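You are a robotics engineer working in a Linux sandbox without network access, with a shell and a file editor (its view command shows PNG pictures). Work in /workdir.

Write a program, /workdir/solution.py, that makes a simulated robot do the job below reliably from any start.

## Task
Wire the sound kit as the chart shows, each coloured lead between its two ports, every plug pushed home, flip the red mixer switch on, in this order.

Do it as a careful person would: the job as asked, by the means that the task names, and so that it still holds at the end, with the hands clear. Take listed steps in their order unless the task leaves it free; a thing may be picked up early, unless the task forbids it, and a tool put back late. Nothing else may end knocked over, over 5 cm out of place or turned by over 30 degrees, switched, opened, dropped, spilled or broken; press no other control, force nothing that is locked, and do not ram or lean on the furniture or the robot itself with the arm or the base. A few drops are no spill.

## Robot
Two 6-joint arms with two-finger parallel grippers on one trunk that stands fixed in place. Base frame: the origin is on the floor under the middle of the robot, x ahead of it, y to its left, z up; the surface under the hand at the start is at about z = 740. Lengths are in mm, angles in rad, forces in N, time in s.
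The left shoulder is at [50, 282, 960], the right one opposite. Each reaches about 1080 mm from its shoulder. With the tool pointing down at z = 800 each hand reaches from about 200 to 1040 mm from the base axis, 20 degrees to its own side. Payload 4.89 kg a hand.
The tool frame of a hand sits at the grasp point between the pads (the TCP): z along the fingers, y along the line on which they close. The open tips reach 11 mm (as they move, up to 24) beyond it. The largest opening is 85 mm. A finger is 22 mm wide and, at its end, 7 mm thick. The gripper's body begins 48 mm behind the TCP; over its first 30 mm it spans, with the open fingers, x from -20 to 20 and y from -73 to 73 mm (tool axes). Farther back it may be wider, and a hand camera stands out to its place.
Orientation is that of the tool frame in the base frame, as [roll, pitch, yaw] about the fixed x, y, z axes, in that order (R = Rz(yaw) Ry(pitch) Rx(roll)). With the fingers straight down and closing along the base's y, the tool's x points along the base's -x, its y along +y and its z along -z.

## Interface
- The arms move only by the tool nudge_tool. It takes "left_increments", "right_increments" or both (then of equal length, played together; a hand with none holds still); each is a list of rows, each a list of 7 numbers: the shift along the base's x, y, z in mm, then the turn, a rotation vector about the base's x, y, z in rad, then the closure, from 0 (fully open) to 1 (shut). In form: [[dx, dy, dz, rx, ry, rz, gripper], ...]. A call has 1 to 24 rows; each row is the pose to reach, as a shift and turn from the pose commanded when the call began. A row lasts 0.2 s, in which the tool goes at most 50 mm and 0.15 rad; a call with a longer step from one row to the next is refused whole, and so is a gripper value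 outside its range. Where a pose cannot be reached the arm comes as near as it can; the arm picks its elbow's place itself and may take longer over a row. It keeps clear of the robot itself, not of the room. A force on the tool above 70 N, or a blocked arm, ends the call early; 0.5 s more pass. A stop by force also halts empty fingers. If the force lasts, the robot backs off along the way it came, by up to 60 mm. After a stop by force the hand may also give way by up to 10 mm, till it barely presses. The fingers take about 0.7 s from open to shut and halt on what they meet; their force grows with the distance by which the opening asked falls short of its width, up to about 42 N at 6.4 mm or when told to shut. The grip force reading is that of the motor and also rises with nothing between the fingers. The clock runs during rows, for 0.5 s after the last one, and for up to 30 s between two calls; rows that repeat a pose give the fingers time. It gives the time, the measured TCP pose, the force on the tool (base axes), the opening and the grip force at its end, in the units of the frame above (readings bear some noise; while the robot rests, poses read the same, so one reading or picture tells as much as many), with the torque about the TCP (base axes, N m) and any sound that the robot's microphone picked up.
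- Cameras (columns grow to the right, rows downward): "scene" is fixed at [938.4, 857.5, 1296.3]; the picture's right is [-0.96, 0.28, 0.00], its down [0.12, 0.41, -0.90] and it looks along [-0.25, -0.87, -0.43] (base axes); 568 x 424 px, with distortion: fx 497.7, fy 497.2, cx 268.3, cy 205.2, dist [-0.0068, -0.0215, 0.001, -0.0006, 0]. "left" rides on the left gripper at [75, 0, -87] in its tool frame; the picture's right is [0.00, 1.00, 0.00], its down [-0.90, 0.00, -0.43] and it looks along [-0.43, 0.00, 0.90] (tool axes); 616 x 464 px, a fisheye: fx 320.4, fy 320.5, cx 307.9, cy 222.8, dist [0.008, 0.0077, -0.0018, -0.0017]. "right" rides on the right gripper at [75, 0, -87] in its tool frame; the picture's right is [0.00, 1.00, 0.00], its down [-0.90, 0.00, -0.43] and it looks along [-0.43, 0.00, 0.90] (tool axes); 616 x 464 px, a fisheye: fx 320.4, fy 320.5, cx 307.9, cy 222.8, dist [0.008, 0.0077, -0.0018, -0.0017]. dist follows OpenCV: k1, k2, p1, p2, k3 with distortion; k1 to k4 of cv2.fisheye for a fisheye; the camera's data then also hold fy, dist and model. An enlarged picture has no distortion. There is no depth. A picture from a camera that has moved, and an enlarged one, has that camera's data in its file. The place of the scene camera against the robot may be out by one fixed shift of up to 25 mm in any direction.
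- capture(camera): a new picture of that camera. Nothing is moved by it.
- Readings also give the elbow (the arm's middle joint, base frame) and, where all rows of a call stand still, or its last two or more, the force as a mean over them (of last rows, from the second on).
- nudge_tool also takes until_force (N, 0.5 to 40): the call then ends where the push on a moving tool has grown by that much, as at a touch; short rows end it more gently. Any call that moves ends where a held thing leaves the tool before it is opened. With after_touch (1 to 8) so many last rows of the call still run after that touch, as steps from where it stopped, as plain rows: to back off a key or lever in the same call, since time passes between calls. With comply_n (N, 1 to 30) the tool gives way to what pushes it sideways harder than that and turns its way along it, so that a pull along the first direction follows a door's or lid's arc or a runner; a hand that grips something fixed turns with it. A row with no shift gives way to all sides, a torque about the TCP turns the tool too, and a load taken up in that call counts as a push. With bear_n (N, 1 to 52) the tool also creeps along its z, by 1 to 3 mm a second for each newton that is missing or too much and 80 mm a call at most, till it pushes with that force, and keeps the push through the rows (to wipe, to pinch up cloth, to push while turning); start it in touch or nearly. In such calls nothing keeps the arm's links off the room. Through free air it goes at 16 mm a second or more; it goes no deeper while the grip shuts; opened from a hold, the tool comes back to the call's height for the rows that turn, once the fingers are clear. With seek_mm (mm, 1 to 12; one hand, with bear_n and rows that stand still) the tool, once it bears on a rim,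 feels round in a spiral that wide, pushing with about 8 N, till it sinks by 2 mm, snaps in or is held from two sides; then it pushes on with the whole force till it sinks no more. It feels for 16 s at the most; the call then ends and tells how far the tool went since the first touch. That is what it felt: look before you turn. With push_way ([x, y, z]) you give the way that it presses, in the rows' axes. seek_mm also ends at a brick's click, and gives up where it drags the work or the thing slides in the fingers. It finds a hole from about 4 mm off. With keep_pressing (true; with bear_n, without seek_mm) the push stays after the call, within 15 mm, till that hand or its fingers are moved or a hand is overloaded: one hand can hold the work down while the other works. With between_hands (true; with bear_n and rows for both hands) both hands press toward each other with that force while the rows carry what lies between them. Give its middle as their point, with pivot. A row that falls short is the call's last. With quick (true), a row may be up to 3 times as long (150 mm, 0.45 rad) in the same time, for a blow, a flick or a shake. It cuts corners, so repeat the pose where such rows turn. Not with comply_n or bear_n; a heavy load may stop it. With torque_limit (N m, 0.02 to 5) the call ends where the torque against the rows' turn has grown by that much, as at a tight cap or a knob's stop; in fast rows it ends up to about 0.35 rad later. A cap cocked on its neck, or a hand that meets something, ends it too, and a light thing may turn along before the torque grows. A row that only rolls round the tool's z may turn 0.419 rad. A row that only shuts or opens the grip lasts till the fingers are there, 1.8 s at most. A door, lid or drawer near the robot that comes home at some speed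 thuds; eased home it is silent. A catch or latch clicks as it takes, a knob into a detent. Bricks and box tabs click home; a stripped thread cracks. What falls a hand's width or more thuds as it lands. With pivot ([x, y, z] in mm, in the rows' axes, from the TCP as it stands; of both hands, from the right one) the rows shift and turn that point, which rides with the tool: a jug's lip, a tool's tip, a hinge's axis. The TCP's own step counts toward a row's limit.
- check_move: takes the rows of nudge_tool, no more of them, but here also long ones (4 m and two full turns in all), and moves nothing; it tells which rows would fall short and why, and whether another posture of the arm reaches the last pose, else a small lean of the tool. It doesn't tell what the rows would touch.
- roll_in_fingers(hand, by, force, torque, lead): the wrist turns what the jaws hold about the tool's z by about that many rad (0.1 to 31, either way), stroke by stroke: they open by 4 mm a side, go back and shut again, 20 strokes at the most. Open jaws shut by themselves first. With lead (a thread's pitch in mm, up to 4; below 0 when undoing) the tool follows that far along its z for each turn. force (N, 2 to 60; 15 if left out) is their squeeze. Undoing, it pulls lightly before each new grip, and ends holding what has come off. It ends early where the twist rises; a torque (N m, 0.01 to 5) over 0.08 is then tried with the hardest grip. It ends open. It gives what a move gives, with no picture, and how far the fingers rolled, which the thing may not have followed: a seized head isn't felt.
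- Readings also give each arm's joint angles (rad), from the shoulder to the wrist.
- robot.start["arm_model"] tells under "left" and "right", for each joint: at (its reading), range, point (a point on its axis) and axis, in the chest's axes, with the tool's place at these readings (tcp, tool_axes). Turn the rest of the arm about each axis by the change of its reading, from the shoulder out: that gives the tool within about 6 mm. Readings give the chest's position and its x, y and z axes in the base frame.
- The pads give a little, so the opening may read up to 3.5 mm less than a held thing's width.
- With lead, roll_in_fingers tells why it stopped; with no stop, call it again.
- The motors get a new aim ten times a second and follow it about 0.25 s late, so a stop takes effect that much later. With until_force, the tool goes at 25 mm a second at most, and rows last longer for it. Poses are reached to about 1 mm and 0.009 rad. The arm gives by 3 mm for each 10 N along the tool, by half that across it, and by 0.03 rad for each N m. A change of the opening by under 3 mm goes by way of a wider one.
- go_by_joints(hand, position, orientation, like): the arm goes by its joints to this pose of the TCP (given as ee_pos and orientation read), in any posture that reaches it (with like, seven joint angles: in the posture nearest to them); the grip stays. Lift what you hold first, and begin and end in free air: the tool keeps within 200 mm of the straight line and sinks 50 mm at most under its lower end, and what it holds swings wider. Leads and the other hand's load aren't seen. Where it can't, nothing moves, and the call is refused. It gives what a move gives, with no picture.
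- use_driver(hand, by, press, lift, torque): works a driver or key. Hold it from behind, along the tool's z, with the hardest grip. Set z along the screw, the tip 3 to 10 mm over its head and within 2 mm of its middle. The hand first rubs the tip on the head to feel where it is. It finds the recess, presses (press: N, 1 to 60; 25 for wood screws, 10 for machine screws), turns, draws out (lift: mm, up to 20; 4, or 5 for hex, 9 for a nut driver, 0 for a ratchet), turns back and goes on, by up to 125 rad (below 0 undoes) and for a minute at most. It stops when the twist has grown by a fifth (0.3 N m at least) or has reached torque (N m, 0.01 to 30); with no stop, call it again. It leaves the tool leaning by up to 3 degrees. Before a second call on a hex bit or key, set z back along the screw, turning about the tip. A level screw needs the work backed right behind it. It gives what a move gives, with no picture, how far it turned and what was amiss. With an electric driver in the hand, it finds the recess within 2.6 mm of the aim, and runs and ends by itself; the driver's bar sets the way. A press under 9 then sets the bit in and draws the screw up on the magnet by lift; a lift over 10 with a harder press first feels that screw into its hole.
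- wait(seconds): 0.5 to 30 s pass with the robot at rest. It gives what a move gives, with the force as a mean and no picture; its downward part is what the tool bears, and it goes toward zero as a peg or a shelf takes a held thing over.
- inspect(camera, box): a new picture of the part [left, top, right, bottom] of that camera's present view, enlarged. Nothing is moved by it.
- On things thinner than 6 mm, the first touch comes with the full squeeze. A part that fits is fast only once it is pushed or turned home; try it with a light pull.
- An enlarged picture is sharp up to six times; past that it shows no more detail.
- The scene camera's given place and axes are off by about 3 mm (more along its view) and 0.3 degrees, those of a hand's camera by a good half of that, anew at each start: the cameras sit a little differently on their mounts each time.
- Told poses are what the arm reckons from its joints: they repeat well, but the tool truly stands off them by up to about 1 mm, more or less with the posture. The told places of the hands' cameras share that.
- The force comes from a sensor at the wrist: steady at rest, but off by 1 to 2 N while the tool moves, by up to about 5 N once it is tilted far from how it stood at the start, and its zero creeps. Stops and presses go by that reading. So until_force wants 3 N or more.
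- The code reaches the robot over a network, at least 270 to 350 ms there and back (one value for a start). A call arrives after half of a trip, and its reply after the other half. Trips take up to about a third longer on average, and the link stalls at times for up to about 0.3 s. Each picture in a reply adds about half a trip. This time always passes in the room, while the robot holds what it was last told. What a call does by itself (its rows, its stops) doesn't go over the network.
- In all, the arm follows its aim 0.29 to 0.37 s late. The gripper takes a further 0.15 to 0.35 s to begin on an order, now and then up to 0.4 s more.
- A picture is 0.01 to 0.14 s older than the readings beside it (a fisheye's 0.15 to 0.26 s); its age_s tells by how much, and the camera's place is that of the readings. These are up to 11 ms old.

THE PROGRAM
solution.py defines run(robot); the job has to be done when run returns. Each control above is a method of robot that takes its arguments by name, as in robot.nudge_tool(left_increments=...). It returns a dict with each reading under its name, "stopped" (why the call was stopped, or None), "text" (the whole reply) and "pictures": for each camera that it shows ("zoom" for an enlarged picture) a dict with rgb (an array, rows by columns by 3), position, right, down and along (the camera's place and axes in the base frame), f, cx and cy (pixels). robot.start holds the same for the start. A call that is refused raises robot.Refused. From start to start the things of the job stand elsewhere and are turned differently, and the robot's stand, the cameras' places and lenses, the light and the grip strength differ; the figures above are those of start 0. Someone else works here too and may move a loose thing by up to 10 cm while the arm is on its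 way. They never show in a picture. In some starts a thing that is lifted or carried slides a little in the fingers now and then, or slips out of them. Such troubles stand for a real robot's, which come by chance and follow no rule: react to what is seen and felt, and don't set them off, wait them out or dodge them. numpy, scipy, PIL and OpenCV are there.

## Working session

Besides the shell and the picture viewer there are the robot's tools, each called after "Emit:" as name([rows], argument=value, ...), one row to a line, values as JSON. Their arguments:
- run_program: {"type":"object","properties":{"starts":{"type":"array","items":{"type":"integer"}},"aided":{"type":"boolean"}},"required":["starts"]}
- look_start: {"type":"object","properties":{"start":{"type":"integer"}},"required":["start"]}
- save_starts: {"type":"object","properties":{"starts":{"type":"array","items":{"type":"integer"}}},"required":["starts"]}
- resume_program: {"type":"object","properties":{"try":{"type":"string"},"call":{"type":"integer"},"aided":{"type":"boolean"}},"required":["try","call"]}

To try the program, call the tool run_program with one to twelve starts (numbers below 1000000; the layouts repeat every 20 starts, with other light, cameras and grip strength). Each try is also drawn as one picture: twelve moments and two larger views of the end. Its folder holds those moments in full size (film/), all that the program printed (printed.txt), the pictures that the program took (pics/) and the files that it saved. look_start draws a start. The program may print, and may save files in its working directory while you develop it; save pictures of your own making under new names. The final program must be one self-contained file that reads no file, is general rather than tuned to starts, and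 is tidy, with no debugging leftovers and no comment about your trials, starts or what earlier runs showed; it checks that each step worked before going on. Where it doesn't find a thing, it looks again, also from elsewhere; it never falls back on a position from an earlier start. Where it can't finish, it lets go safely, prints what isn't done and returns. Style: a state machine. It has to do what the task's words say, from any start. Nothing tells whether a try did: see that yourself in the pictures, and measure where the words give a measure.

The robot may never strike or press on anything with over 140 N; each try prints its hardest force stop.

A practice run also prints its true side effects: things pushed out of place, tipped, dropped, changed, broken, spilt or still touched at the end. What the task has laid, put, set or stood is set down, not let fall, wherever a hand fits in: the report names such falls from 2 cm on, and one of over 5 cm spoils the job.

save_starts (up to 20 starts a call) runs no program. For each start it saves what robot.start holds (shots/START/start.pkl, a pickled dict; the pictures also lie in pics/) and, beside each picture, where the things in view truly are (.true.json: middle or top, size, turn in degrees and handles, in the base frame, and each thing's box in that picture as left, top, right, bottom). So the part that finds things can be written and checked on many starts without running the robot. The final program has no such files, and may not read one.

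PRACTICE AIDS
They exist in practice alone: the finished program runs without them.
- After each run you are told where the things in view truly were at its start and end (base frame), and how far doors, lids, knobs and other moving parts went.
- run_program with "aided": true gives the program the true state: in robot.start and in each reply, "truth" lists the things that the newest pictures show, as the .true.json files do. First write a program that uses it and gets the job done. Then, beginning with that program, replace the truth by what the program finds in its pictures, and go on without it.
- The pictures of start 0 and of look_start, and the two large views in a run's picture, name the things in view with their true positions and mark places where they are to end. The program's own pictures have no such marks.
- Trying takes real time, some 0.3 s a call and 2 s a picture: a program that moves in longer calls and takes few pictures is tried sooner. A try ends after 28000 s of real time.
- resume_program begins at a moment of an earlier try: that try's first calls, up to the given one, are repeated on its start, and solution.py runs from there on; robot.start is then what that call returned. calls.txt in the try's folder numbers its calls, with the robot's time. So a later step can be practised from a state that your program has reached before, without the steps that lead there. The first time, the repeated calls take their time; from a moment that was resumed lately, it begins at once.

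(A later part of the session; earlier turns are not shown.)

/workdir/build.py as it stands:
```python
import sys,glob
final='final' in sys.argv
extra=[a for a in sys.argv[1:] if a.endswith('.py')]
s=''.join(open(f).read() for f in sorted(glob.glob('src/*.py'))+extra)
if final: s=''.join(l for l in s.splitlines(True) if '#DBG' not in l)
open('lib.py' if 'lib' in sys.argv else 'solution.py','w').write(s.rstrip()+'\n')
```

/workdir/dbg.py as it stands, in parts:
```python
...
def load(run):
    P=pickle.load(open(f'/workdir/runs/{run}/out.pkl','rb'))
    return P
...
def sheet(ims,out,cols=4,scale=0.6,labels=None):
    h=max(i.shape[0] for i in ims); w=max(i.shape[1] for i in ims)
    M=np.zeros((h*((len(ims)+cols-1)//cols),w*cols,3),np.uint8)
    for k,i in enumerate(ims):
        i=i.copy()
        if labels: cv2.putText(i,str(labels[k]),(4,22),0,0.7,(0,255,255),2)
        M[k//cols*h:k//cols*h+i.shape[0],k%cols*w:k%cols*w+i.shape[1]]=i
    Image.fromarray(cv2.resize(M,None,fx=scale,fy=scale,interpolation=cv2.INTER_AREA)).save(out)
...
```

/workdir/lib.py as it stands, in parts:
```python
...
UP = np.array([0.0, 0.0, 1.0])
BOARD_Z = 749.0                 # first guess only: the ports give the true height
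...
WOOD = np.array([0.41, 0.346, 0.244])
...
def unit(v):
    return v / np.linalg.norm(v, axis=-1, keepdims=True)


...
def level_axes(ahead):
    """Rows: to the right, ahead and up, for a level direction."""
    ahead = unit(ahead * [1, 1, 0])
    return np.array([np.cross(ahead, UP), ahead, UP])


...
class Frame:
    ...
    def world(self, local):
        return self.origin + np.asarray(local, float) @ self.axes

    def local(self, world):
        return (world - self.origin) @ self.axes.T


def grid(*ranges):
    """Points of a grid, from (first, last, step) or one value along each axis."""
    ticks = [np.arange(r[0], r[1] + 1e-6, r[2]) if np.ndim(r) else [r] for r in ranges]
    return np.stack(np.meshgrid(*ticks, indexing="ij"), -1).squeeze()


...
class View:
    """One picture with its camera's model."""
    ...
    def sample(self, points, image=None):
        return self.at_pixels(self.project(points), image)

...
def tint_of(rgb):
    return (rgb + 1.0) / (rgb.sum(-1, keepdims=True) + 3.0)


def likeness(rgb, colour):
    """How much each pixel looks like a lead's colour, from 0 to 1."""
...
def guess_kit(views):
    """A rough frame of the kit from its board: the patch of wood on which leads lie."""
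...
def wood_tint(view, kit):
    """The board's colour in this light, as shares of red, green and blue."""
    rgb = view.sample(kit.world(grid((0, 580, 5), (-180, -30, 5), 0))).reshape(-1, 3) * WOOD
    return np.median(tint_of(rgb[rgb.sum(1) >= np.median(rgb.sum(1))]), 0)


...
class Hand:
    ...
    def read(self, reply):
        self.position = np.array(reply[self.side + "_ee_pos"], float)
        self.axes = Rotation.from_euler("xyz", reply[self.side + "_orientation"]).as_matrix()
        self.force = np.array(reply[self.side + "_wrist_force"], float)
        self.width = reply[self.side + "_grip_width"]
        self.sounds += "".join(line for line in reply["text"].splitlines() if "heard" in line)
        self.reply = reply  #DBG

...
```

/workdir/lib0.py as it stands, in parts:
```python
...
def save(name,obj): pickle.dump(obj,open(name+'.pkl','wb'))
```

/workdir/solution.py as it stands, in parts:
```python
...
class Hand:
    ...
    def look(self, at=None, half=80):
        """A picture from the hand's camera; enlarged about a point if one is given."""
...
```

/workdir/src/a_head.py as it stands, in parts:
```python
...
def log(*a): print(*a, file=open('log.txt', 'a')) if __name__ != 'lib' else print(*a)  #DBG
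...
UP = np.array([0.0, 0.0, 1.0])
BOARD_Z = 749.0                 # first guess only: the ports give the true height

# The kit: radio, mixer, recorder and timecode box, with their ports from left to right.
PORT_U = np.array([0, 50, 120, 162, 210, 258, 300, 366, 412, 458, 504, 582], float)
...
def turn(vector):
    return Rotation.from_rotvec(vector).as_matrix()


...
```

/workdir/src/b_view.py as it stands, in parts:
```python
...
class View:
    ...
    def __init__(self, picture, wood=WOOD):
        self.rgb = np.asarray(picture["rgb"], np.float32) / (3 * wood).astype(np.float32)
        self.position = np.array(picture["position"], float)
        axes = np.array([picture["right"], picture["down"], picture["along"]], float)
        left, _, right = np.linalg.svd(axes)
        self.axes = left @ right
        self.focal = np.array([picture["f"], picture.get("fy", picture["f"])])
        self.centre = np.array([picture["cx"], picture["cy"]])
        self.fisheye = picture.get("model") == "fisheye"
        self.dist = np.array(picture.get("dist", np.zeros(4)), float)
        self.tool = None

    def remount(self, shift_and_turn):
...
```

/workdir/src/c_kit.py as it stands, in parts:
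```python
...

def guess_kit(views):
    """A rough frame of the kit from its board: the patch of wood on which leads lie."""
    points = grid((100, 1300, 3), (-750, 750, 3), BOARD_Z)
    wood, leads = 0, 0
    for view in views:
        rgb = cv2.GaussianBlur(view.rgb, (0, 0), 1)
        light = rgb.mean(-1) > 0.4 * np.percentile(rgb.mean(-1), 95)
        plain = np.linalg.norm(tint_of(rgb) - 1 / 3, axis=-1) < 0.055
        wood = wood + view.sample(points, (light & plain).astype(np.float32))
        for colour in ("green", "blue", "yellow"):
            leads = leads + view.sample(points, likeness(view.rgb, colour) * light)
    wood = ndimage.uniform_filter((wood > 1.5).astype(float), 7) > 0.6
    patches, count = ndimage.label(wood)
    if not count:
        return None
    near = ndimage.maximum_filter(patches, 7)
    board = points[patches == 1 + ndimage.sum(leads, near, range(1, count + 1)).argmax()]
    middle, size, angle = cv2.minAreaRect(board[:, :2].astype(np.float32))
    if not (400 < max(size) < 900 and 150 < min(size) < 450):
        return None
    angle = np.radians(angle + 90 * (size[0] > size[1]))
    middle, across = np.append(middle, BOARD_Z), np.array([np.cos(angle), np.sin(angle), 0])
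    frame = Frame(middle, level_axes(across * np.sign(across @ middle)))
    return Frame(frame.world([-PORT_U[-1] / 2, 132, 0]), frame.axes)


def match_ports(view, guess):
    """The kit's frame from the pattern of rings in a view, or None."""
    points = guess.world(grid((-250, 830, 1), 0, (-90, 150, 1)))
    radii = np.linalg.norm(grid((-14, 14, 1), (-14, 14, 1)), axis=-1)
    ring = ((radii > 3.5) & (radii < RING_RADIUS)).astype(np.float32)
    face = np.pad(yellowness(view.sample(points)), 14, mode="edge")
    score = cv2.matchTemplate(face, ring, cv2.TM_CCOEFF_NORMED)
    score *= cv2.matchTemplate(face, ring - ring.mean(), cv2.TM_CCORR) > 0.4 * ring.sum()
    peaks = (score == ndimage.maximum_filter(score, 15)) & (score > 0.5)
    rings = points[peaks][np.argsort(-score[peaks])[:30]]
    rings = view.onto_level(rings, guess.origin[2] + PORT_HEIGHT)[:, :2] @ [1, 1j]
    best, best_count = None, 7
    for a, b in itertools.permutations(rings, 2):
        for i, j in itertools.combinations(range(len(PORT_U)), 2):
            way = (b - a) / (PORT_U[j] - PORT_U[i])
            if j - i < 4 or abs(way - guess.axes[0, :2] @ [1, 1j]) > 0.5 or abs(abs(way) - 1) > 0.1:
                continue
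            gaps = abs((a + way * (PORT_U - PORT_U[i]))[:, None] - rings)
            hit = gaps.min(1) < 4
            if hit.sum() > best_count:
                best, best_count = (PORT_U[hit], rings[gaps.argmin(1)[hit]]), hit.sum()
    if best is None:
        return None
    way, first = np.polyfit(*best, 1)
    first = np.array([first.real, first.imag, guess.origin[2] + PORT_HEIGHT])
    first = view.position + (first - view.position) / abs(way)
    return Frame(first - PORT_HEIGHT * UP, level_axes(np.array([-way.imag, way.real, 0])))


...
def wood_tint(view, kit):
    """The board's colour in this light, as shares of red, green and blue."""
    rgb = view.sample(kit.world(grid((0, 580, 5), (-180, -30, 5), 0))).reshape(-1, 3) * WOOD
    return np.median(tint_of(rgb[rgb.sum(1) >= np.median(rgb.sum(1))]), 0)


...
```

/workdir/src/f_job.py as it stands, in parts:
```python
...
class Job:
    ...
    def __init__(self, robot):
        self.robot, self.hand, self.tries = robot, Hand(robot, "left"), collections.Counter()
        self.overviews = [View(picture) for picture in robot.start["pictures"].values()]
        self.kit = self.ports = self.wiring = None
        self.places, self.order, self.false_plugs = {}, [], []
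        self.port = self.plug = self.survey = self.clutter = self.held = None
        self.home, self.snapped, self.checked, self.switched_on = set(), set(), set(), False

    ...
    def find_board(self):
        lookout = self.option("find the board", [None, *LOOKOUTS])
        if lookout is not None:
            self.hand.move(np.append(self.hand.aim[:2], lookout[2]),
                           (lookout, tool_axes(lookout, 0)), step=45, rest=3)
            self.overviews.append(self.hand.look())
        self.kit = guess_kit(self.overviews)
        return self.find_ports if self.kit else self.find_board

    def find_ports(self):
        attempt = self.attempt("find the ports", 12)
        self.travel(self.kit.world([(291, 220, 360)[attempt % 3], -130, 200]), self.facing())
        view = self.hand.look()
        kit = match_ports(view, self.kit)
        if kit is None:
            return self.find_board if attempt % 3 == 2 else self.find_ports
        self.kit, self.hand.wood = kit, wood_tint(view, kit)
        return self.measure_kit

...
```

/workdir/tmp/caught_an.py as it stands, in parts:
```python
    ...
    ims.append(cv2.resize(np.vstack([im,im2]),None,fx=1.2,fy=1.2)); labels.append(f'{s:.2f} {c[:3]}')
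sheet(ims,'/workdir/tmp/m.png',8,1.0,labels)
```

Emit:
save_starts(starts=[160,161,162,163,164,165,166,167,168,169,170,171,172,173,174,175,176,177,178,179])

```text
shots/160: start.pkl, pics/000_scene.true.json, pics/000_right.true.json, pics/000_left.true.json
shots/161: start.pkl, pics/000_scene.true.json, pics/000_right.true.json, pics/000_left.true.json
shots/162: start.pkl, pics/000_scene.true.json, pics/000_right.true.json, pics/000_left.true.json
shots/163: start.pkl, pics/000_scene.true.json, pics/000_right.true.json, pics/000_left.true.json
shots/164: start.pkl, pics/000_scene.true.json, pics/000_right.true.json, pics/000_left.true.json
shots/165: start.pkl, pics/000_scene.true.json, pics/000_right.true.json, pics/000_left.true.json
shots/166: start.pkl, pics/000_scene.true.json, pics/000_right.true.json, pics/000_left.true.json
shots/167: start.pkl, pics/000_scene.true.json, pics/000_right.true.json, pics/000_left.true.json
shots/168: start.pkl, pics/000_scene.true.json, pics/000_right.true.json, pics/000_left.true.json
shots/169: start.pkl, pics/000_scene.true.json, pics/000_right.true.json, pics/000_left.true.json
shots/170: start.pkl, pics/000_scene.true.json, pics/000_right.true.json, pics/000_left.true.json
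shots/171: start.pkl, pics/000_scene.true.json, pics/000_right.true.json, pics/000_left.true.json
shots/172: start.pkl, pics/000_scene.true.json, pics/000_right.true.json, pics/000_left.true.json
shots/173: start.pkl, pics/000_scene.true.json, pics/000_right.true.json, pics/000_left.true.json
shots/174: start.pkl, pics/000_scene.true.json, pics/000_right.true.json, pics/000_left.true.json
shots/175: start.pkl, pics/000_scene.true.json, pics/000_right.true.json, pics/000_left.true.json
shots/176: start.pkl, pics/000_scene.true.json, pics/000_right.true.json, pics/000_left.true.json
shots/177: start.pkl, pics/000_scene.true.json, pics/000_right.true.json, pics/000_left.true.json
shots/178: start.pkl, pics/000_scene.true.json, pics/000_right.true.json, pics/000_left.true.json
shots/179: start.pkl, pics/000_scene.true.json, pics/000_right.true.json, pics/000_left.true.json
```

Emit:
save_starts(starts=[180,181,182,183,184,185,186,187,188,189,190,191,192,193,194,195,196,197,198,199])

```text
shots/180: start.pkl, pics/000_scene.true.json, pics/000_right.true.json, pics/000_left.true.json
shots/181: start.pkl, pics/000_scene.true.json, pics/000_right.true.json, pics/000_left.true.json
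shots/182: start.pkl, pics/000_scene.true.json, pics/000_right.true.json, pics/000_left.true.json
shots/183: start.pkl, pics/000_scene.true.json, pics/000_right.true.json, pics/000_left.true.json
shots/184: start.pkl, pics/000_scene.true.json, pics/000_right.true.json, pics/000_left.true.json
shots/185: start.pkl, pics/000_scene.true.json, pics/000_right.true.json, pics/000_left.true.json
shots/186: start.pkl, pics/000_scene.true.json, pics/000_right.true.json, pics/000_left.true.json
shots/187: start.pkl, pics/000_scene.true.json, pics/000_right.true.json, pics/000_left.true.json
shots/188: start.pkl, pics/000_scene.true.json, pics/000_right.true.json, pics/000_left.true.json
shots/189: start.pkl, pics/000_scene.true.json, pics/000_right.true.json, pics/000_left.true.json
shots/190: start.pkl, pics/000_scene.true.json, pics/000_right.true.json, pics/000_left.true.json
shots/191: start.pkl, pics/000_scene.true.json, pics/000_right.true.json, pics/000_left.true.json
shots/192: start.pkl, pics/000_scene.true.json, pics/000_right.true.json, pics/000_left.true.json
shots/193: start.pkl, pics/000_scene.true.json, pics/000_right.true.json, pics/000_left.true.json
shots/194: start.pkl, pics/000_scene.true.json, pics/000_right.true.json, pics/000_left.true.json
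shots/195: start.pkl, pics/000_scene.true.json, pics/000_right.true.json, pics/000_left.true.json
shots/196: start.pkl, pics/000_scene.true.json, pics/000_right.true.json, pics/000_left.true.json
shots/197: start.pkl, pics/000_scene.true.json, pics/000_right.true.json, pics/000_left.true.json
shots/198: start.pkl, pics/000_scene.true.json, pics/000_right.true.json, pics/000_left.true.json
shots/199: start.pkl, pics/000_scene.true.json, pics/000_right.true.json, pics/000_left.true.json
```

Emit:
save_starts(starts=[200,201,202,203,204,205,206,207,208,209,210,211,212,213,214,215,216,217,218,219])

```text
shots/200: start.pkl, pics/000_scene.true.json, pics/000_right.true.json, pics/000_left.true.json
shots/201: start.pkl, pics/000_scene.true.json, pics/000_right.true.json, pics/000_left.true.json
shots/202: start.pkl, pics/000_scene.true.json, pics/000_right.true.json, pics/000_left.true.json
shots/203: start.pkl, pics/000_scene.true.json, pics/000_right.true.json, pics/000_left.true.json
shots/204: start.pkl, pics/000_scene.true.json, pics/000_right.true.json, pics/000_left.true.json
shots/205: start.pkl, pics/000_scene.true.json, pics/000_right.true.json, pics/000_left.true.json
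shots/206: start.pkl, pics/000_scene.true.json, pics/000_right.true.json, pics/000_left.true.json
shots/207: start.pkl, pics/000_scene.true.json, pics/000_right.true.json, pics/000_left.true.json
shots/208: start.pkl, pics/000_scene.true.json, pics/000_right.true.json, pics/000_left.true.json
shots/209: start.pkl, pics/000_scene.true.json, pics/000_right.true.json, pics/000_left.true.json
shots/210: start.pkl, pics/000_scene.true.json, pics/000_right.true.json, pics/000_left.true.json
shots/211: start.pkl, pics/000_scene.true.json, pics/000_right.true.json, pics/000_left.true.json
shots/212: start.pkl, pics/000_scene.true.json, pics/000_right.true.json, pics/000_left.true.json
shots/213: start.pkl, pics/000_scene.true.json, pics/000_right.true.json, pics/000_left.true.json
shots/214: start.pkl, pics/000_scene.true.json, pics/000_right.true.json, pics/000_left.true.json
shots/215: start.pkl, pics/000_scene.true.json, pics/000_right.true.json, pics/000_left.true.json
shots/216: start.pkl, pics/000_scene.true.json, pics/000_right.true.json, pics/000_left.true.json
shots/217: start.pkl, pics/000_scene.true.json, pics/000_right.true.json, pics/000_left.true.json
shots/218: start.pkl, pics/000_scene.true.json, pics/000_right.true.json, pics/000_left.true.json
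shots/219: start.pkl, pics/000_scene.true.json, pics/000_right.true.json, pics/000_left.true.json
```

Emit:
save_starts(starts=[220,221,222,223,224,225,226,227,228,229,230,231,232,233,234,235,236,237,238,239])

```text
shots/220: start.pkl, pics/000_scene.true.json, pics/000_right.true.json, pics/000_left.true.json
shots/221: start.pkl, pics/000_scene.true.json, pics/000_right.true.json, pics/000_left.true.json
shots/222: start.pkl, pics/000_scene.true.json, pics/000_right.true.json, pics/000_left.true.json
shots/223: start.pkl, pics/000_scene.true.json, pics/000_right.true.json, pics/000_left.true.json
shots/224: start.pkl, pics/000_scene.true.json, pics/000_right.true.json, pics/000_left.true.json
shots/225: start.pkl, pics/000_scene.true.json, pics/000_right.true.json, pics/000_left.true.json
shots/226: start.pkl, pics/000_scene.true.json, pics/000_right.true.json, pics/000_left.true.json
shots/227: start.pkl, pics/000_scene.true.json, pics/000_right.true.json, pics/000_left.true.json
shots/228: start.pkl, pics/000_scene.true.json, pics/000_right.true.json, pics/000_left.true.json
shots/229: start.pkl, pics/000_scene.true.json, pics/000_right.true.json, pics/000_left.true.json
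shots/230: start.pkl, pics/000_scene.true.json, pics/000_right.true.json, pics/000_left.true.json
shots/231: start.pkl, pics/000_scene.true.json, pics/000_right.true.json, pics/000_left.true.json
shots/232: start.pkl, pics/000_scene.true.json, pics/000_right.true.json, pics/000_left.true.json
shots/233: start.pkl, pics/000_scene.true.json, pics/000_right.true.json, pics/000_left.true.json
shots/234: start.pkl, pics/000_scene.true.json, pics/000_right.true.json, pics/000_left.true.json
shots/235: start.pkl, pics/000_scene.true.json, pics/000_right.true.json, pics/000_left.true.json
shots/236: start.pkl, pics/000_scene.true.json, pics/000_right.true.json, pics/000_left.true.json
shots/237: start.pkl, pics/000_scene.true.json, pics/000_right.true.json, pics/000_left.true.json
shots/238: start.pkl, pics/000_scene.true.json, pics/000_right.true.json, pics/000_left.true.json
shots/239: start.pkl, pics/000_scene.true.json, pics/000_right.true.json, pics/000_left.true.json
```

Emit:
save_starts(starts=[240,241,242,243,244,245,246,247,248,249,250,251,252,253,254,255,256,257,258,259])

```text
shots/240: start.pkl, pics/000_scene.true.json, pics/000_right.true.json, pics/000_left.true.json
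shots/241: start.pkl, pics/000_scene.true.json, pics/000_right.true.json, pics/000_left.true.json
shots/242: start.pkl, pics/000_scene.true.json, pics/000_right.true.json, pics/000_left.true.json
shots/243: start.pkl, pics/000_scene.true.json, pics/000_right.true.json, pics/000_left.true.json
shots/244: start.pkl, pics/000_scene.true.json, pics/000_right.true.json, pics/000_left.true.json
shots/245: start.pkl, pics/000_scene.true.json, pics/000_right.true.json, pics/000_left.true.json
shots/246: start.pkl, pics/000_scene.true.json, pics/000_right.true.json, pics/000_left.true.json
shots/247: start.pkl, pics/000_scene.true.json, pics/000_right.true.json, pics/000_left.true.json
shots/248: start.pkl, pics/000_scene.true.json, pics/000_right.true.json, pics/000_left.true.json
shots/249: start.pkl, pics/000_scene.true.json, pics/000_right.true.json, pics/000_left.true.json
shots/250: start.pkl, pics/000_scene.true.json, pics/000_right.true.json, pics/000_left.true.json
shots/251: start.pkl, pics/000_scene.true.json, pics/000_right.true.json, pics/000_left.true.json
shots/252: start.pkl, pics/000_scene.true.json, pics/000_right.true.json, pics/000_left.true.json
shots/253: start.pkl, pics/000_scene.true.json, pics/000_right.true.json, pics/000_left.true.json
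shots/254: start.pkl, pics/000_scene.true.json, pics/000_right.true.json, pics/000_left.true.json
shots/255: start.pkl, pics/000_scene.true.json, pics/000_right.true.json, pics/000_left.true.json
shots/256: start.pkl, pics/000_scene.true.json, pics/000_right.true.json, pics/000_left.true.json
shots/257: start.pkl, pics/000_scene.true.json, pics/000_right.true.json, pics/000_left.true.json
shots/258: start.pkl, pics/000_scene.true.json, pics/000_right.true.json, pics/000_left.true.json
shots/259: start.pkl, pics/000_scene.true.json, pics/000_right.true.json, pics/000_left.true.json
```

```bash
cd /workdir; cat > tmp/gk_test.py <<'E'
import sys,glob,json,os,time; sys.path.insert(0,'/workdir')
from dbg import *
def truth(s):
    T=[t for c in('left','right','scene') for t in json.load(open(f'/workdir/shots/{s}/pics/000_{c}.true.json'))]
    L={t['name']:np.array(t['centre']) for t in T if 'lead' in t['name']}
    u=unit((L['green lead']-L['yellow lead'])*[1,1,0]); ax=level_axes(np.cross(UP,u))
    p=[np.array(t['centre']) for t in T if t['name']=='yellow plug']; p=min(p,key=lambda q:q@u)
    return Frame(np.append((p+[10.8,69.5,0]@ax)[:2],749),ax)
def starts(): return sorted(os.listdir('/workdir/shots'),key=int)
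def pictures(s): return pickle.load(open(f'/workdir/shots/{s}/start.pkl','rb'))['pictures']
def err(k,t):
    if k is None: return None
    return np.array([*t.local(k.world([291,0,0]))[:2]-[291,0],np.degrees(np.arcsin(k.axes[0]@t.axes[1]))])
if __name__=='__main__':
    E=[];t0=time.time()
    for s in starts():
        e=err(guess_kit([View(p) for p in pictures(s).values()]),truth(s))
        if e is None or abs(e[0])>40 or abs(e[1])>15 or abs(e[2])>3: print(s,None if e is None else e.round(1),end=' | ')
        if e is not None: E.append(e)
    print('\n',len(E),np.percentile(E,[0,2,50,98,100],axis=0).T.round(1),round((time.time()-t0)/len(starts()),2),'s')
E
python3 tmp/gk_test.py
```

```text
Traceback (most recent call last):
  File "/workdir/tmp/gk_test.py", line 17, in <module>
    e=err(guess_kit([View(p) for p in pictures(s).values()]),truth(s))
                                                             ~~~~~^^^
  File "/workdir/tmp/gk_test.py", line 5, in truth
    L={t['name']:np.array(t['centre']) for t in T if 'lead' in t['name']}
                                                               ~^^^^^^^^
TypeError: string indices must be integers, not 'str'
```

```bash
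cd /workdir && python3 -c "
import json; d=json.load(open('shots/319524/pics/000_left.true.json')); print(type(d), list(d)[:5])"; sed -i "s/true.json'))\]/true.json'))['things']]/" tmp/gk_test.py; python3 tmp/gk_test.py
```

```text
<class 'dict'> ['time_s', 'things']
0 [10.  17.9  0.2] | 101 None | 133 [-0.6 16.6 -0.1] | 144 [43.1 -4.5 -0.1] | 177 [32.9 23.5  0.9] | 246 [-3.4  3.1  4.2] | 252 [-10.    3.7   4.8] | 319524 None | 
 198 [[-14.1  -4.5   4.2  10.1  43.1]
 [-10.6  -7.2   0.5   6.9  23.5]
 [ -0.4  -0.3   0.1   1.2   4.8]] 0.96 s
```

```bash
cd /workdir && python3 - <<'E'
s=open('src/c_kit.py').read()
a=s.index('def guess_kit'); b=s.index('    wood = ndimage.uniform_filter((wood > 1.5)')
s=s[:a]+'''def guess_kit(views):
    """A rough frame of the kit from its board: the patch of wood on which leads lie."""
    points = grid((100, 1300, 3), (-750, 750, 3), BOARD_Z)
    tops = [view.sample(points) for view in views]
    grounds = [2.0 * cv2.medianBlur((top / 2).astype(np.uint8), 17) + 1 for top in tops]
    paint = np.array([[likeness(100 * top / ground, colour) * (ground.min(-1) > 20)
                       for colour in ("red", "green", "blue")]
                      for top, ground in zip(tops, grounds)])
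    leads = (paint.sum(0) > 1.5).any(0)
    wood = np.zeros(leads.shape)
    for top, ground, shown in zip(tops, grounds, paint.max(1) > 0.5):
        if np.any(leads & shown):
            # Each camera has its own cast, so the wood's colour is taken from beside the leads.
            rgb = 100 * cv2.blur(top, (3, 3)) / np.median(ground[leads & shown], 0)
            wood += (np.linalg.norm(tint_of(rgb) - 1 / 3, axis=-1) < 0.04) & (rgb.mean(-1) > 40)
'''+s[b:]
open('src/c_kit.py','w').write(s)
E
python3 build.py lib; python3 tmp/gk_test.py
```

```text
1 [136.1   0.4  -0.1] | 14 None | 111 [115.7   5.7   0.2] | 113 None | 114 [93.5  4.2  0.2] | 126 None | 144 [44.1 -2.4  0.1] | 145 [ 8.4 -0.2  4.4] | 148 [131.4  -6.    0.1] | 151 None | 169 [49.9  2.3  2.2] | 171 None | 183 [41.9  0.9  0.3] | 199 [73.2  6.8  0.2] | 204 [130.7   1.4  -0.5] | 217 None | 222 [130.3   3.5  -0.1] | 223 None | 224 [131.6  -2.7  -0.3] | 229 [139.5   0.5   0.2] | 232 None | 234 None | 252 [ 69.5 -10.3  -0.2] | 253 [132.2   0.9  -0.4] | 50007 None | 50012 None | 319524 None | 
 188 [[-39.8 -12.4   5.2 131.4 139.5]
 [-10.3  -5.7   0.4   5.8  10.4]
 [ -0.8  -0.5   0.1   1.8   4.4]] 0.89 s
```

```bash
cd /workdir && cat > tmp/gk_show.py <<'E'
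import sys; sys.path.insert(0,'/workdir/tmp')
from gk_test import *
ims=[]
for s in sys.argv[1:]:
    views=[View(p) for p in pictures(s).values()]
    points = grid((100, 1300, 3), (-750, 750, 3), BOARD_Z)
    tops = [view.sample(points) for view in views]
    grounds = [2.0 * cv2.medianBlur((top / 2).astype(np.uint8), 17) + 1 for top in tops]
    paint = np.array([[likeness(100 * top / ground, colour) * (ground.min(-1) > 20) for colour in ("red", "green", "blue")] for top, ground in zip(tops, grounds)])
    leads = (paint.sum(0) > 1.5).any(0); wood=np.zeros(leads.shape)
    for top, ground, shown in zip(tops, grounds, paint.max(1) > 0.5):
        rgb = 100 * cv2.blur(top, (3, 3)) / np.median(ground[leads & shown], 0)
        m=(np.linalg.norm(tint_of(rgb) - 1 / 3, axis=-1) < 0.04) & (rgb.mean(-1) > 40); wood+=m
        im=(top*3*WOOD).clip(0,255); im[m]=im[m]*0.6+[0,100,0]; im[leads&shown]=(255,0,255); ims.append(im.astype(np.uint8)[50:350,100:420])
    ims.append(np.repeat((ndimage.uniform_filter((wood > 1.5).astype(float), 7) > 0.6)[...,None],3,2).astype(np.uint8)[50:350,100:420]*255)
sheet(ims,'/workdir/tmp/m.png',8,0.72)
E
python3 tmp/gk_show.py 1 14 113 319524 126 145
```

```text
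(no output)
```

View /workdir/tmp/m.png

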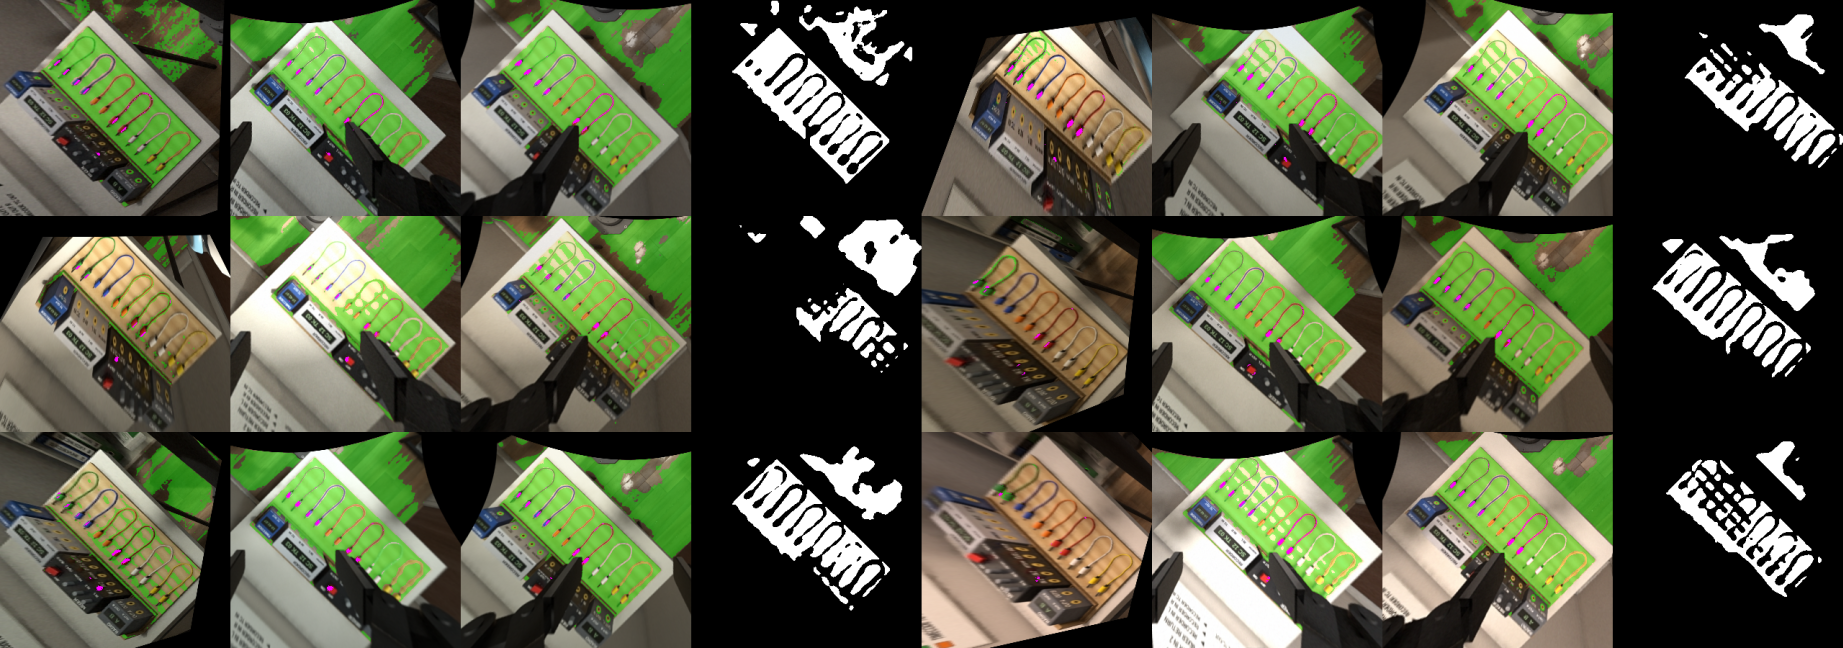

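```bash
cd /workdir && cat > tmp/gk_size.py <<'E'
import sys; sys.path.insert(0,'/workdir/tmp')
from gk_test import *
g=grid((-160,740,2),(-360,80,2),0); acc=0; W=[]
for s in starts():
    k=truth(s); P=pictures(s)
    for c in ('left','right'):
        v=View(P[c]); top=v.sample(k.world(g)); w=wood_tint(v,k)
        if c=='left':
            b=v.sample(k.world(grid((0,580,5),(-180,-30,5),0))).reshape(-1,3)*3*WOOD
            im=P[c]['rgb'].astype(np.float32).mean(-1); hp=im-cv2.medianBlur(im,3)
            dark=(cv2.blur(im,(9,9))<45); noise=np.sqrt(np.mean(np.minimum(hp[dark]**2,100)))
            gr=np.hypot(*np.gradient(cv2.GaussianBlur(im,(0,0),0.5))); gr2=np.hypot(*np.gradient(cv2.GaussianBlur(im,(0,0),2)))
            W.append((int(s),*w,np.percentile(b.max(1),90),np.mean(b.max(1)>250),noise,np.percentile(gr,99.5)/np.percentile(gr2,99.5)))
        acc=acc+(np.linalg.norm(tint_of(top*WOOD/w)-1/3,axis=-1)<0.04)*(top.mean(-1)>50)
acc=acc/400
u=g[:,0,0]; n=g[0,:,1]
print('u',u[acc[:,(n>-235)&(n<-215)].mean(1)>0.4][[0,-1]]); p=acc[(u>0)&(u<580)].mean(0); print('n',dict(zip(n[::5].astype(int).tolist(),p[::5].round(2).tolist())))
W=np.array(W); np.save('/workdir/tmp/casts.npy',W)
for name,x in dict(warm=W[:,1]-W[:,3],green=W[:,2],bright=W[:,4],clip=W[:,5],noise=W[:,6],sharp=W[:,7]).items():
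    o=np.argsort(x); print(name,np.percentile(x,[0,5,50,95,100]).round(3),'lo',W[o[:4],0].astype(int),'hi',W[o[-4:],0].astype(int))
E
python3 tmp/gk_size.py
```

```text
u [-40. 692.]
n {-360: 0.66, -350: 0.61, -340: 0.53, -330: 0.44, -320: 0.32, -310: 0.21, -300: 0.12, -290: 0.06, -280: 0.01, -270: 0.25, -260: 0.98, -250: 0.71, -240: 0.78, -230: 0.81, -220: 0.85, -210: 0.86, -200: 0.85, -190: 0.85, -180: 0.83, -170: 0.84, -160: 0.86, -150: 0.86, -140: 0.84, -130: 0.83, -120: 0.85, -110: 0.85, -100: 0.87, -90: 0.66, -80: 0.62, -70: 0.63, -60: 0.74, -50: 0.86, -40: 0.83, -30: 0.83, -20: 0.82, -10: 0.58, 0: 0.5, 10: 0.13, 20: 0.1, 30: 0.07, 40: 0.06, 50: 0.03, 60: 0.02, 70: 0.02, 80: 0.01}
warm [0.074 0.113 0.152 0.187 0.223] lo [101 252 205 220] hi [   177    188  50002 319524]
green [0.337 0.34  0.345 0.35  0.36 ] lo [145 161 221 177] hi [252 205 181 212]
bright [135.198 171.813 211.637 254.129 255.   ] lo [50017 50003   158   135] hi [252 206 209 205]
clip [0.    0.    0.    0.188 0.604] lo [ 1 15 10  8] hi [ 11 206 205 252]
noise [0.521 0.666 1.099 1.751 1.859] lo [141 228 108 221] hi [171 155 193 223]
sharp [1.66  1.742 2.069 2.452 2.674] lo [143 147  17 129] hi [254 111 125 248]
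```

```bash
cd /workdir; python3 - <<'E'
s=open('src/c_kit.py').read()
a=s.index('def guess_kit'); b=s.index('def match_ports')
s=s[:a]+'''def wood_mask(top, beside_leads):
    """Where a top view has the colour of what the leads lie on, whatever the camera's cast."""
    rgb = 100 * top / (np.percentile(top[beside_leads], 65, axis=0) + 1)
    return (np.linalg.norm(tint_of(rgb) - 1 / 3, axis=-1) < 0.045) & (rgb.mean(-1) > 40)


def guess_kit(views):
    """A rough frame of the kit from its board, the oblong of wood on which leads lie, or None."""
    points = grid((100, 1300, 3), (-750, 750, 3), BOARD_Z)
    tops, paint = [view.sample(points) for view in views], 0
    for top in tops:
        ground = 2.0 * cv2.medianBlur((top / 2).astype(np.uint8), 17) + 1
        paint += np.array([likeness(100 * top / ground, colour) * (ground.min(-1) > 20)
                           for colour in ("red", "green", "blue")])
    leads = (paint > 1.5).any(0).astype(np.float32)
    log('  leads', leads.sum())  #DBG
    if leads.sum() < 20:
        return None
    beside_leads = ndimage.maximum_filter(leads, 21) > 0
    wood = np.mean([wood_mask(top, beside_leads) for top in tops], 0, np.float32)
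    offsets, best, best_score = grid((-390, 390, 3), (-390, 390, 3), 0), None, 0.15
    for angle in np.radians(np.arange(0, 180, 2)):
        axes = level_axes(turn(angle * UP)[0])
        beyond = np.max(abs(offsets @ axes[:2].T) - BOARD_SIZE / 2, -1)
        board, rim = (beyond < 0).astype(np.float32), abs(beyond - 10) < 10
        score = (cv2.filter2D(wood, -1, board / board.sum() - rim / rim.sum())
                 * cv2.filter2D(leads, -1, board, borderType=cv2.BORDER_CONSTANT) / leads.sum())
        if score.max() > best_score:
            middle = points.reshape(-1, 3)[score.argmax()]
            best = Frame(middle, level_axes(axes[1] * np.sign(axes[1] @ middle)))
            best_score = score.max()
    log('  board', best_score)  #DBG
    return best and Frame(best.world([-PORT_U[-1] / 2, BOARD_SIZE[1] / 2, 0]), best.axes)


'''+s[b:]
s=s.replace(".reshape(-1, 3) * WOOD\n",".reshape(-1, 3) * view.wood\n")
open('src/c_kit.py','w').write(s)
s=open('src/a_head.py').read()
s=s.replace("BOARD_Z = 749.0                 # first guess only: the ports give the true height\n","BOARD_Z = 749.0                 # first guess only: the ports give the true height\nBOARD_SIZE = np.array([670.0, 265.0])       # the part in front of the devices\n")
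open('src/a_head.py','w').write(s)
s=open('src/b_view.py').read()
s=s.replace("        self.tool = None\n","        self.wood, self.tool = wood, None\n")
open('src/b_view.py','w').write(s)
E
python3 build.py lib; cat > tmp/gk_test2.py <<'E'
import sys,io,contextlib; sys.path.insert(0,'/workdir/tmp')
from gk_test import *
from multiprocessing import Pool
cv2.setNumThreads(1)
mode=sys.argv[1]
def one(s):
    P=pictures(s); rng=np.random.default_rng(int(s))
    if mode=='cast':
        g=np.exp(rng.normal(0,0.07,3))
        for p in P.values(): p['rgb']=np.clip(p['rgb']*g*np.exp(rng.normal(0,0.07,3)),0,255)
    if mode=='two': P.pop(rng.choice(list(P)))
    o=io.StringIO()
    with contextlib.redirect_stdout(o): k=guess_kit([View(p) for p in P.values()])
    w=o.getvalue().split()
    return s,err(k,truth(s)),float(w[1]),float(w[3]) if len(w)>3 else 0
if __name__=='__main__':
    t0=time.time(); R=Pool(os.cpu_count()).map(one,starts())
    for s,e,l,b in R:
        if e is None or abs(e[0])>40 or abs(e[1])>15 or abs(e[2])>3: print(s,None if e is None else e.round(1),l,round(b,2),end=' | ')
    E=[r[1] for r in R if r[1] is not None]
    print('\n',mode,len(E),np.percentile(E,[0,2,50,98,100],axis=0).T.round(1).tolist(),'leads',np.percentile([r[2] for r in R],[0,2,50]),'score',np.percentile([r[3] for r in R],[0,2,50]).round(2),round(time.time()-t0),'s',os.cpu_count())
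E
OMP_NUM_THREADS=1 python3 tmp/gk_test2.py plain
```

```text
252 [-11.3 -20.8   1.7] 153.0 0.41 | 50016 [ 10.6 -20.4   0.3] 342.0 0.5 | 
 plain 200 [[-20.4, -13.5, 3.4, 13.7, 34.7], [-20.8, -12.7, -5.8, 2.4, 3.4], [-0.7, -0.5, 0.2, 1.8, 2.8]] leads [ 96.   152.94 311.  ] score [0.37 0.42 0.57] 576 s 2
```

```bash
cd /workdir && python3 - <<'E'
s=open('src/f_job.py').read()
s=s.replace('''        self.overviews = [View(picture) for picture in robot.start["pictures"].values()]
''','''        self.overviews = [View(robot.start["pictures"][name]) for name in ("scene", "right", "left")]
''')
s=s.replace("            self.overviews.append(self.hand.look())\n","            self.overviews = [*self.overviews[1:], self.hand.look()]\n")
s=s.replace('''        view = self.hand.look()
        kit = match_ports(view, self.kit)
        if kit is None:
            return self.find_board if attempt % 3 == 2 else self.find_ports
        self.kit, self.hand.wood = kit, wood_tint(view, kit)
''','''        self.hand.wood = wood_tint(self.hand.look(), self.kit)
        log('  wood', self.hand.wood.round(3))  #DBG
        kit = match_ports(self.hand.look(), self.kit)
        if kit is None:
            return self.find_board if attempt % 3 == 2 else self.find_ports
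        self.kit = kit
''')
s=s.replace('''        self.overviews = [View(robot.start["pictures"][name]) for name in ("scene", "right", "left")]
''','''        self.overviews = [View(robot.start["pictures"][camera])
                          for camera in ("scene", "right", "left")]
''')
open('src/f_job.py','w').write(s)
s=open('src/a_head.py').read().replace("[670.0, 265.0]","[670.0, 270.0]"); open('src/a_head.py','w').write(s)
s=open('src/c_kit.py').read()
s=s.replace("    if best is None:\n        return None\n    way, first","    log('  match', len(rings), best_count)  #DBG\n    if best is None:\n        return None\n    way, first")
open('src/c_kit.py','w').write(s)
E
python3 build.py lib; python3 build.py
sed -i 's/map(one,starts())/map(one,starts()[int(sys.argv[2])::int(sys.argv[3])])/' tmp/gk_test2.py
OMP_NUM_THREADS=1 python3 tmp/gk_test2.py cast 0 3; OMP_NUM_THREADS=1 python3 tmp/gk_test2.py two 1 3
```

```text
 cast 67 [[-18.2, -16.8, 2.9, 25.4, 31.8], [-12.8, -12.6, -1.6, 5.6, 7.0], [-0.7, -0.7, 0.2, 2.1, 2.8]] leads [164.   174.52 314.  ] score [0.34 0.46 0.61] 191 s 2
16 None 8.0 0 | 132 None 5.0 0 | 153 None 12.0 0 | 171 [  9.7 -15.3   1.3] 222.0 0.54 | 183 [-11.4 -11.2   4.3] 101.0 0.5 | 192 [-25.7 -15.7  -0.3] 90.0 0.24 | 252 [-17.4 -24.4  -0.3] 64.0 0.45 | 50007 None 17.0 0 | 50016 [-29.6 -25.2   0.3] 63.0 0.35 | 
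 two 63 [[-29.6, -25.4, 0.8, 23.9, 32.4], [-25.2, -22.3, -3.5, 5.7, 6.0], [-1.4, -0.7, 0.1, 2.1, 4.3]] leads [  5.     9.28 158.  ] score [0.   0.   0.63] 160 s 2
```

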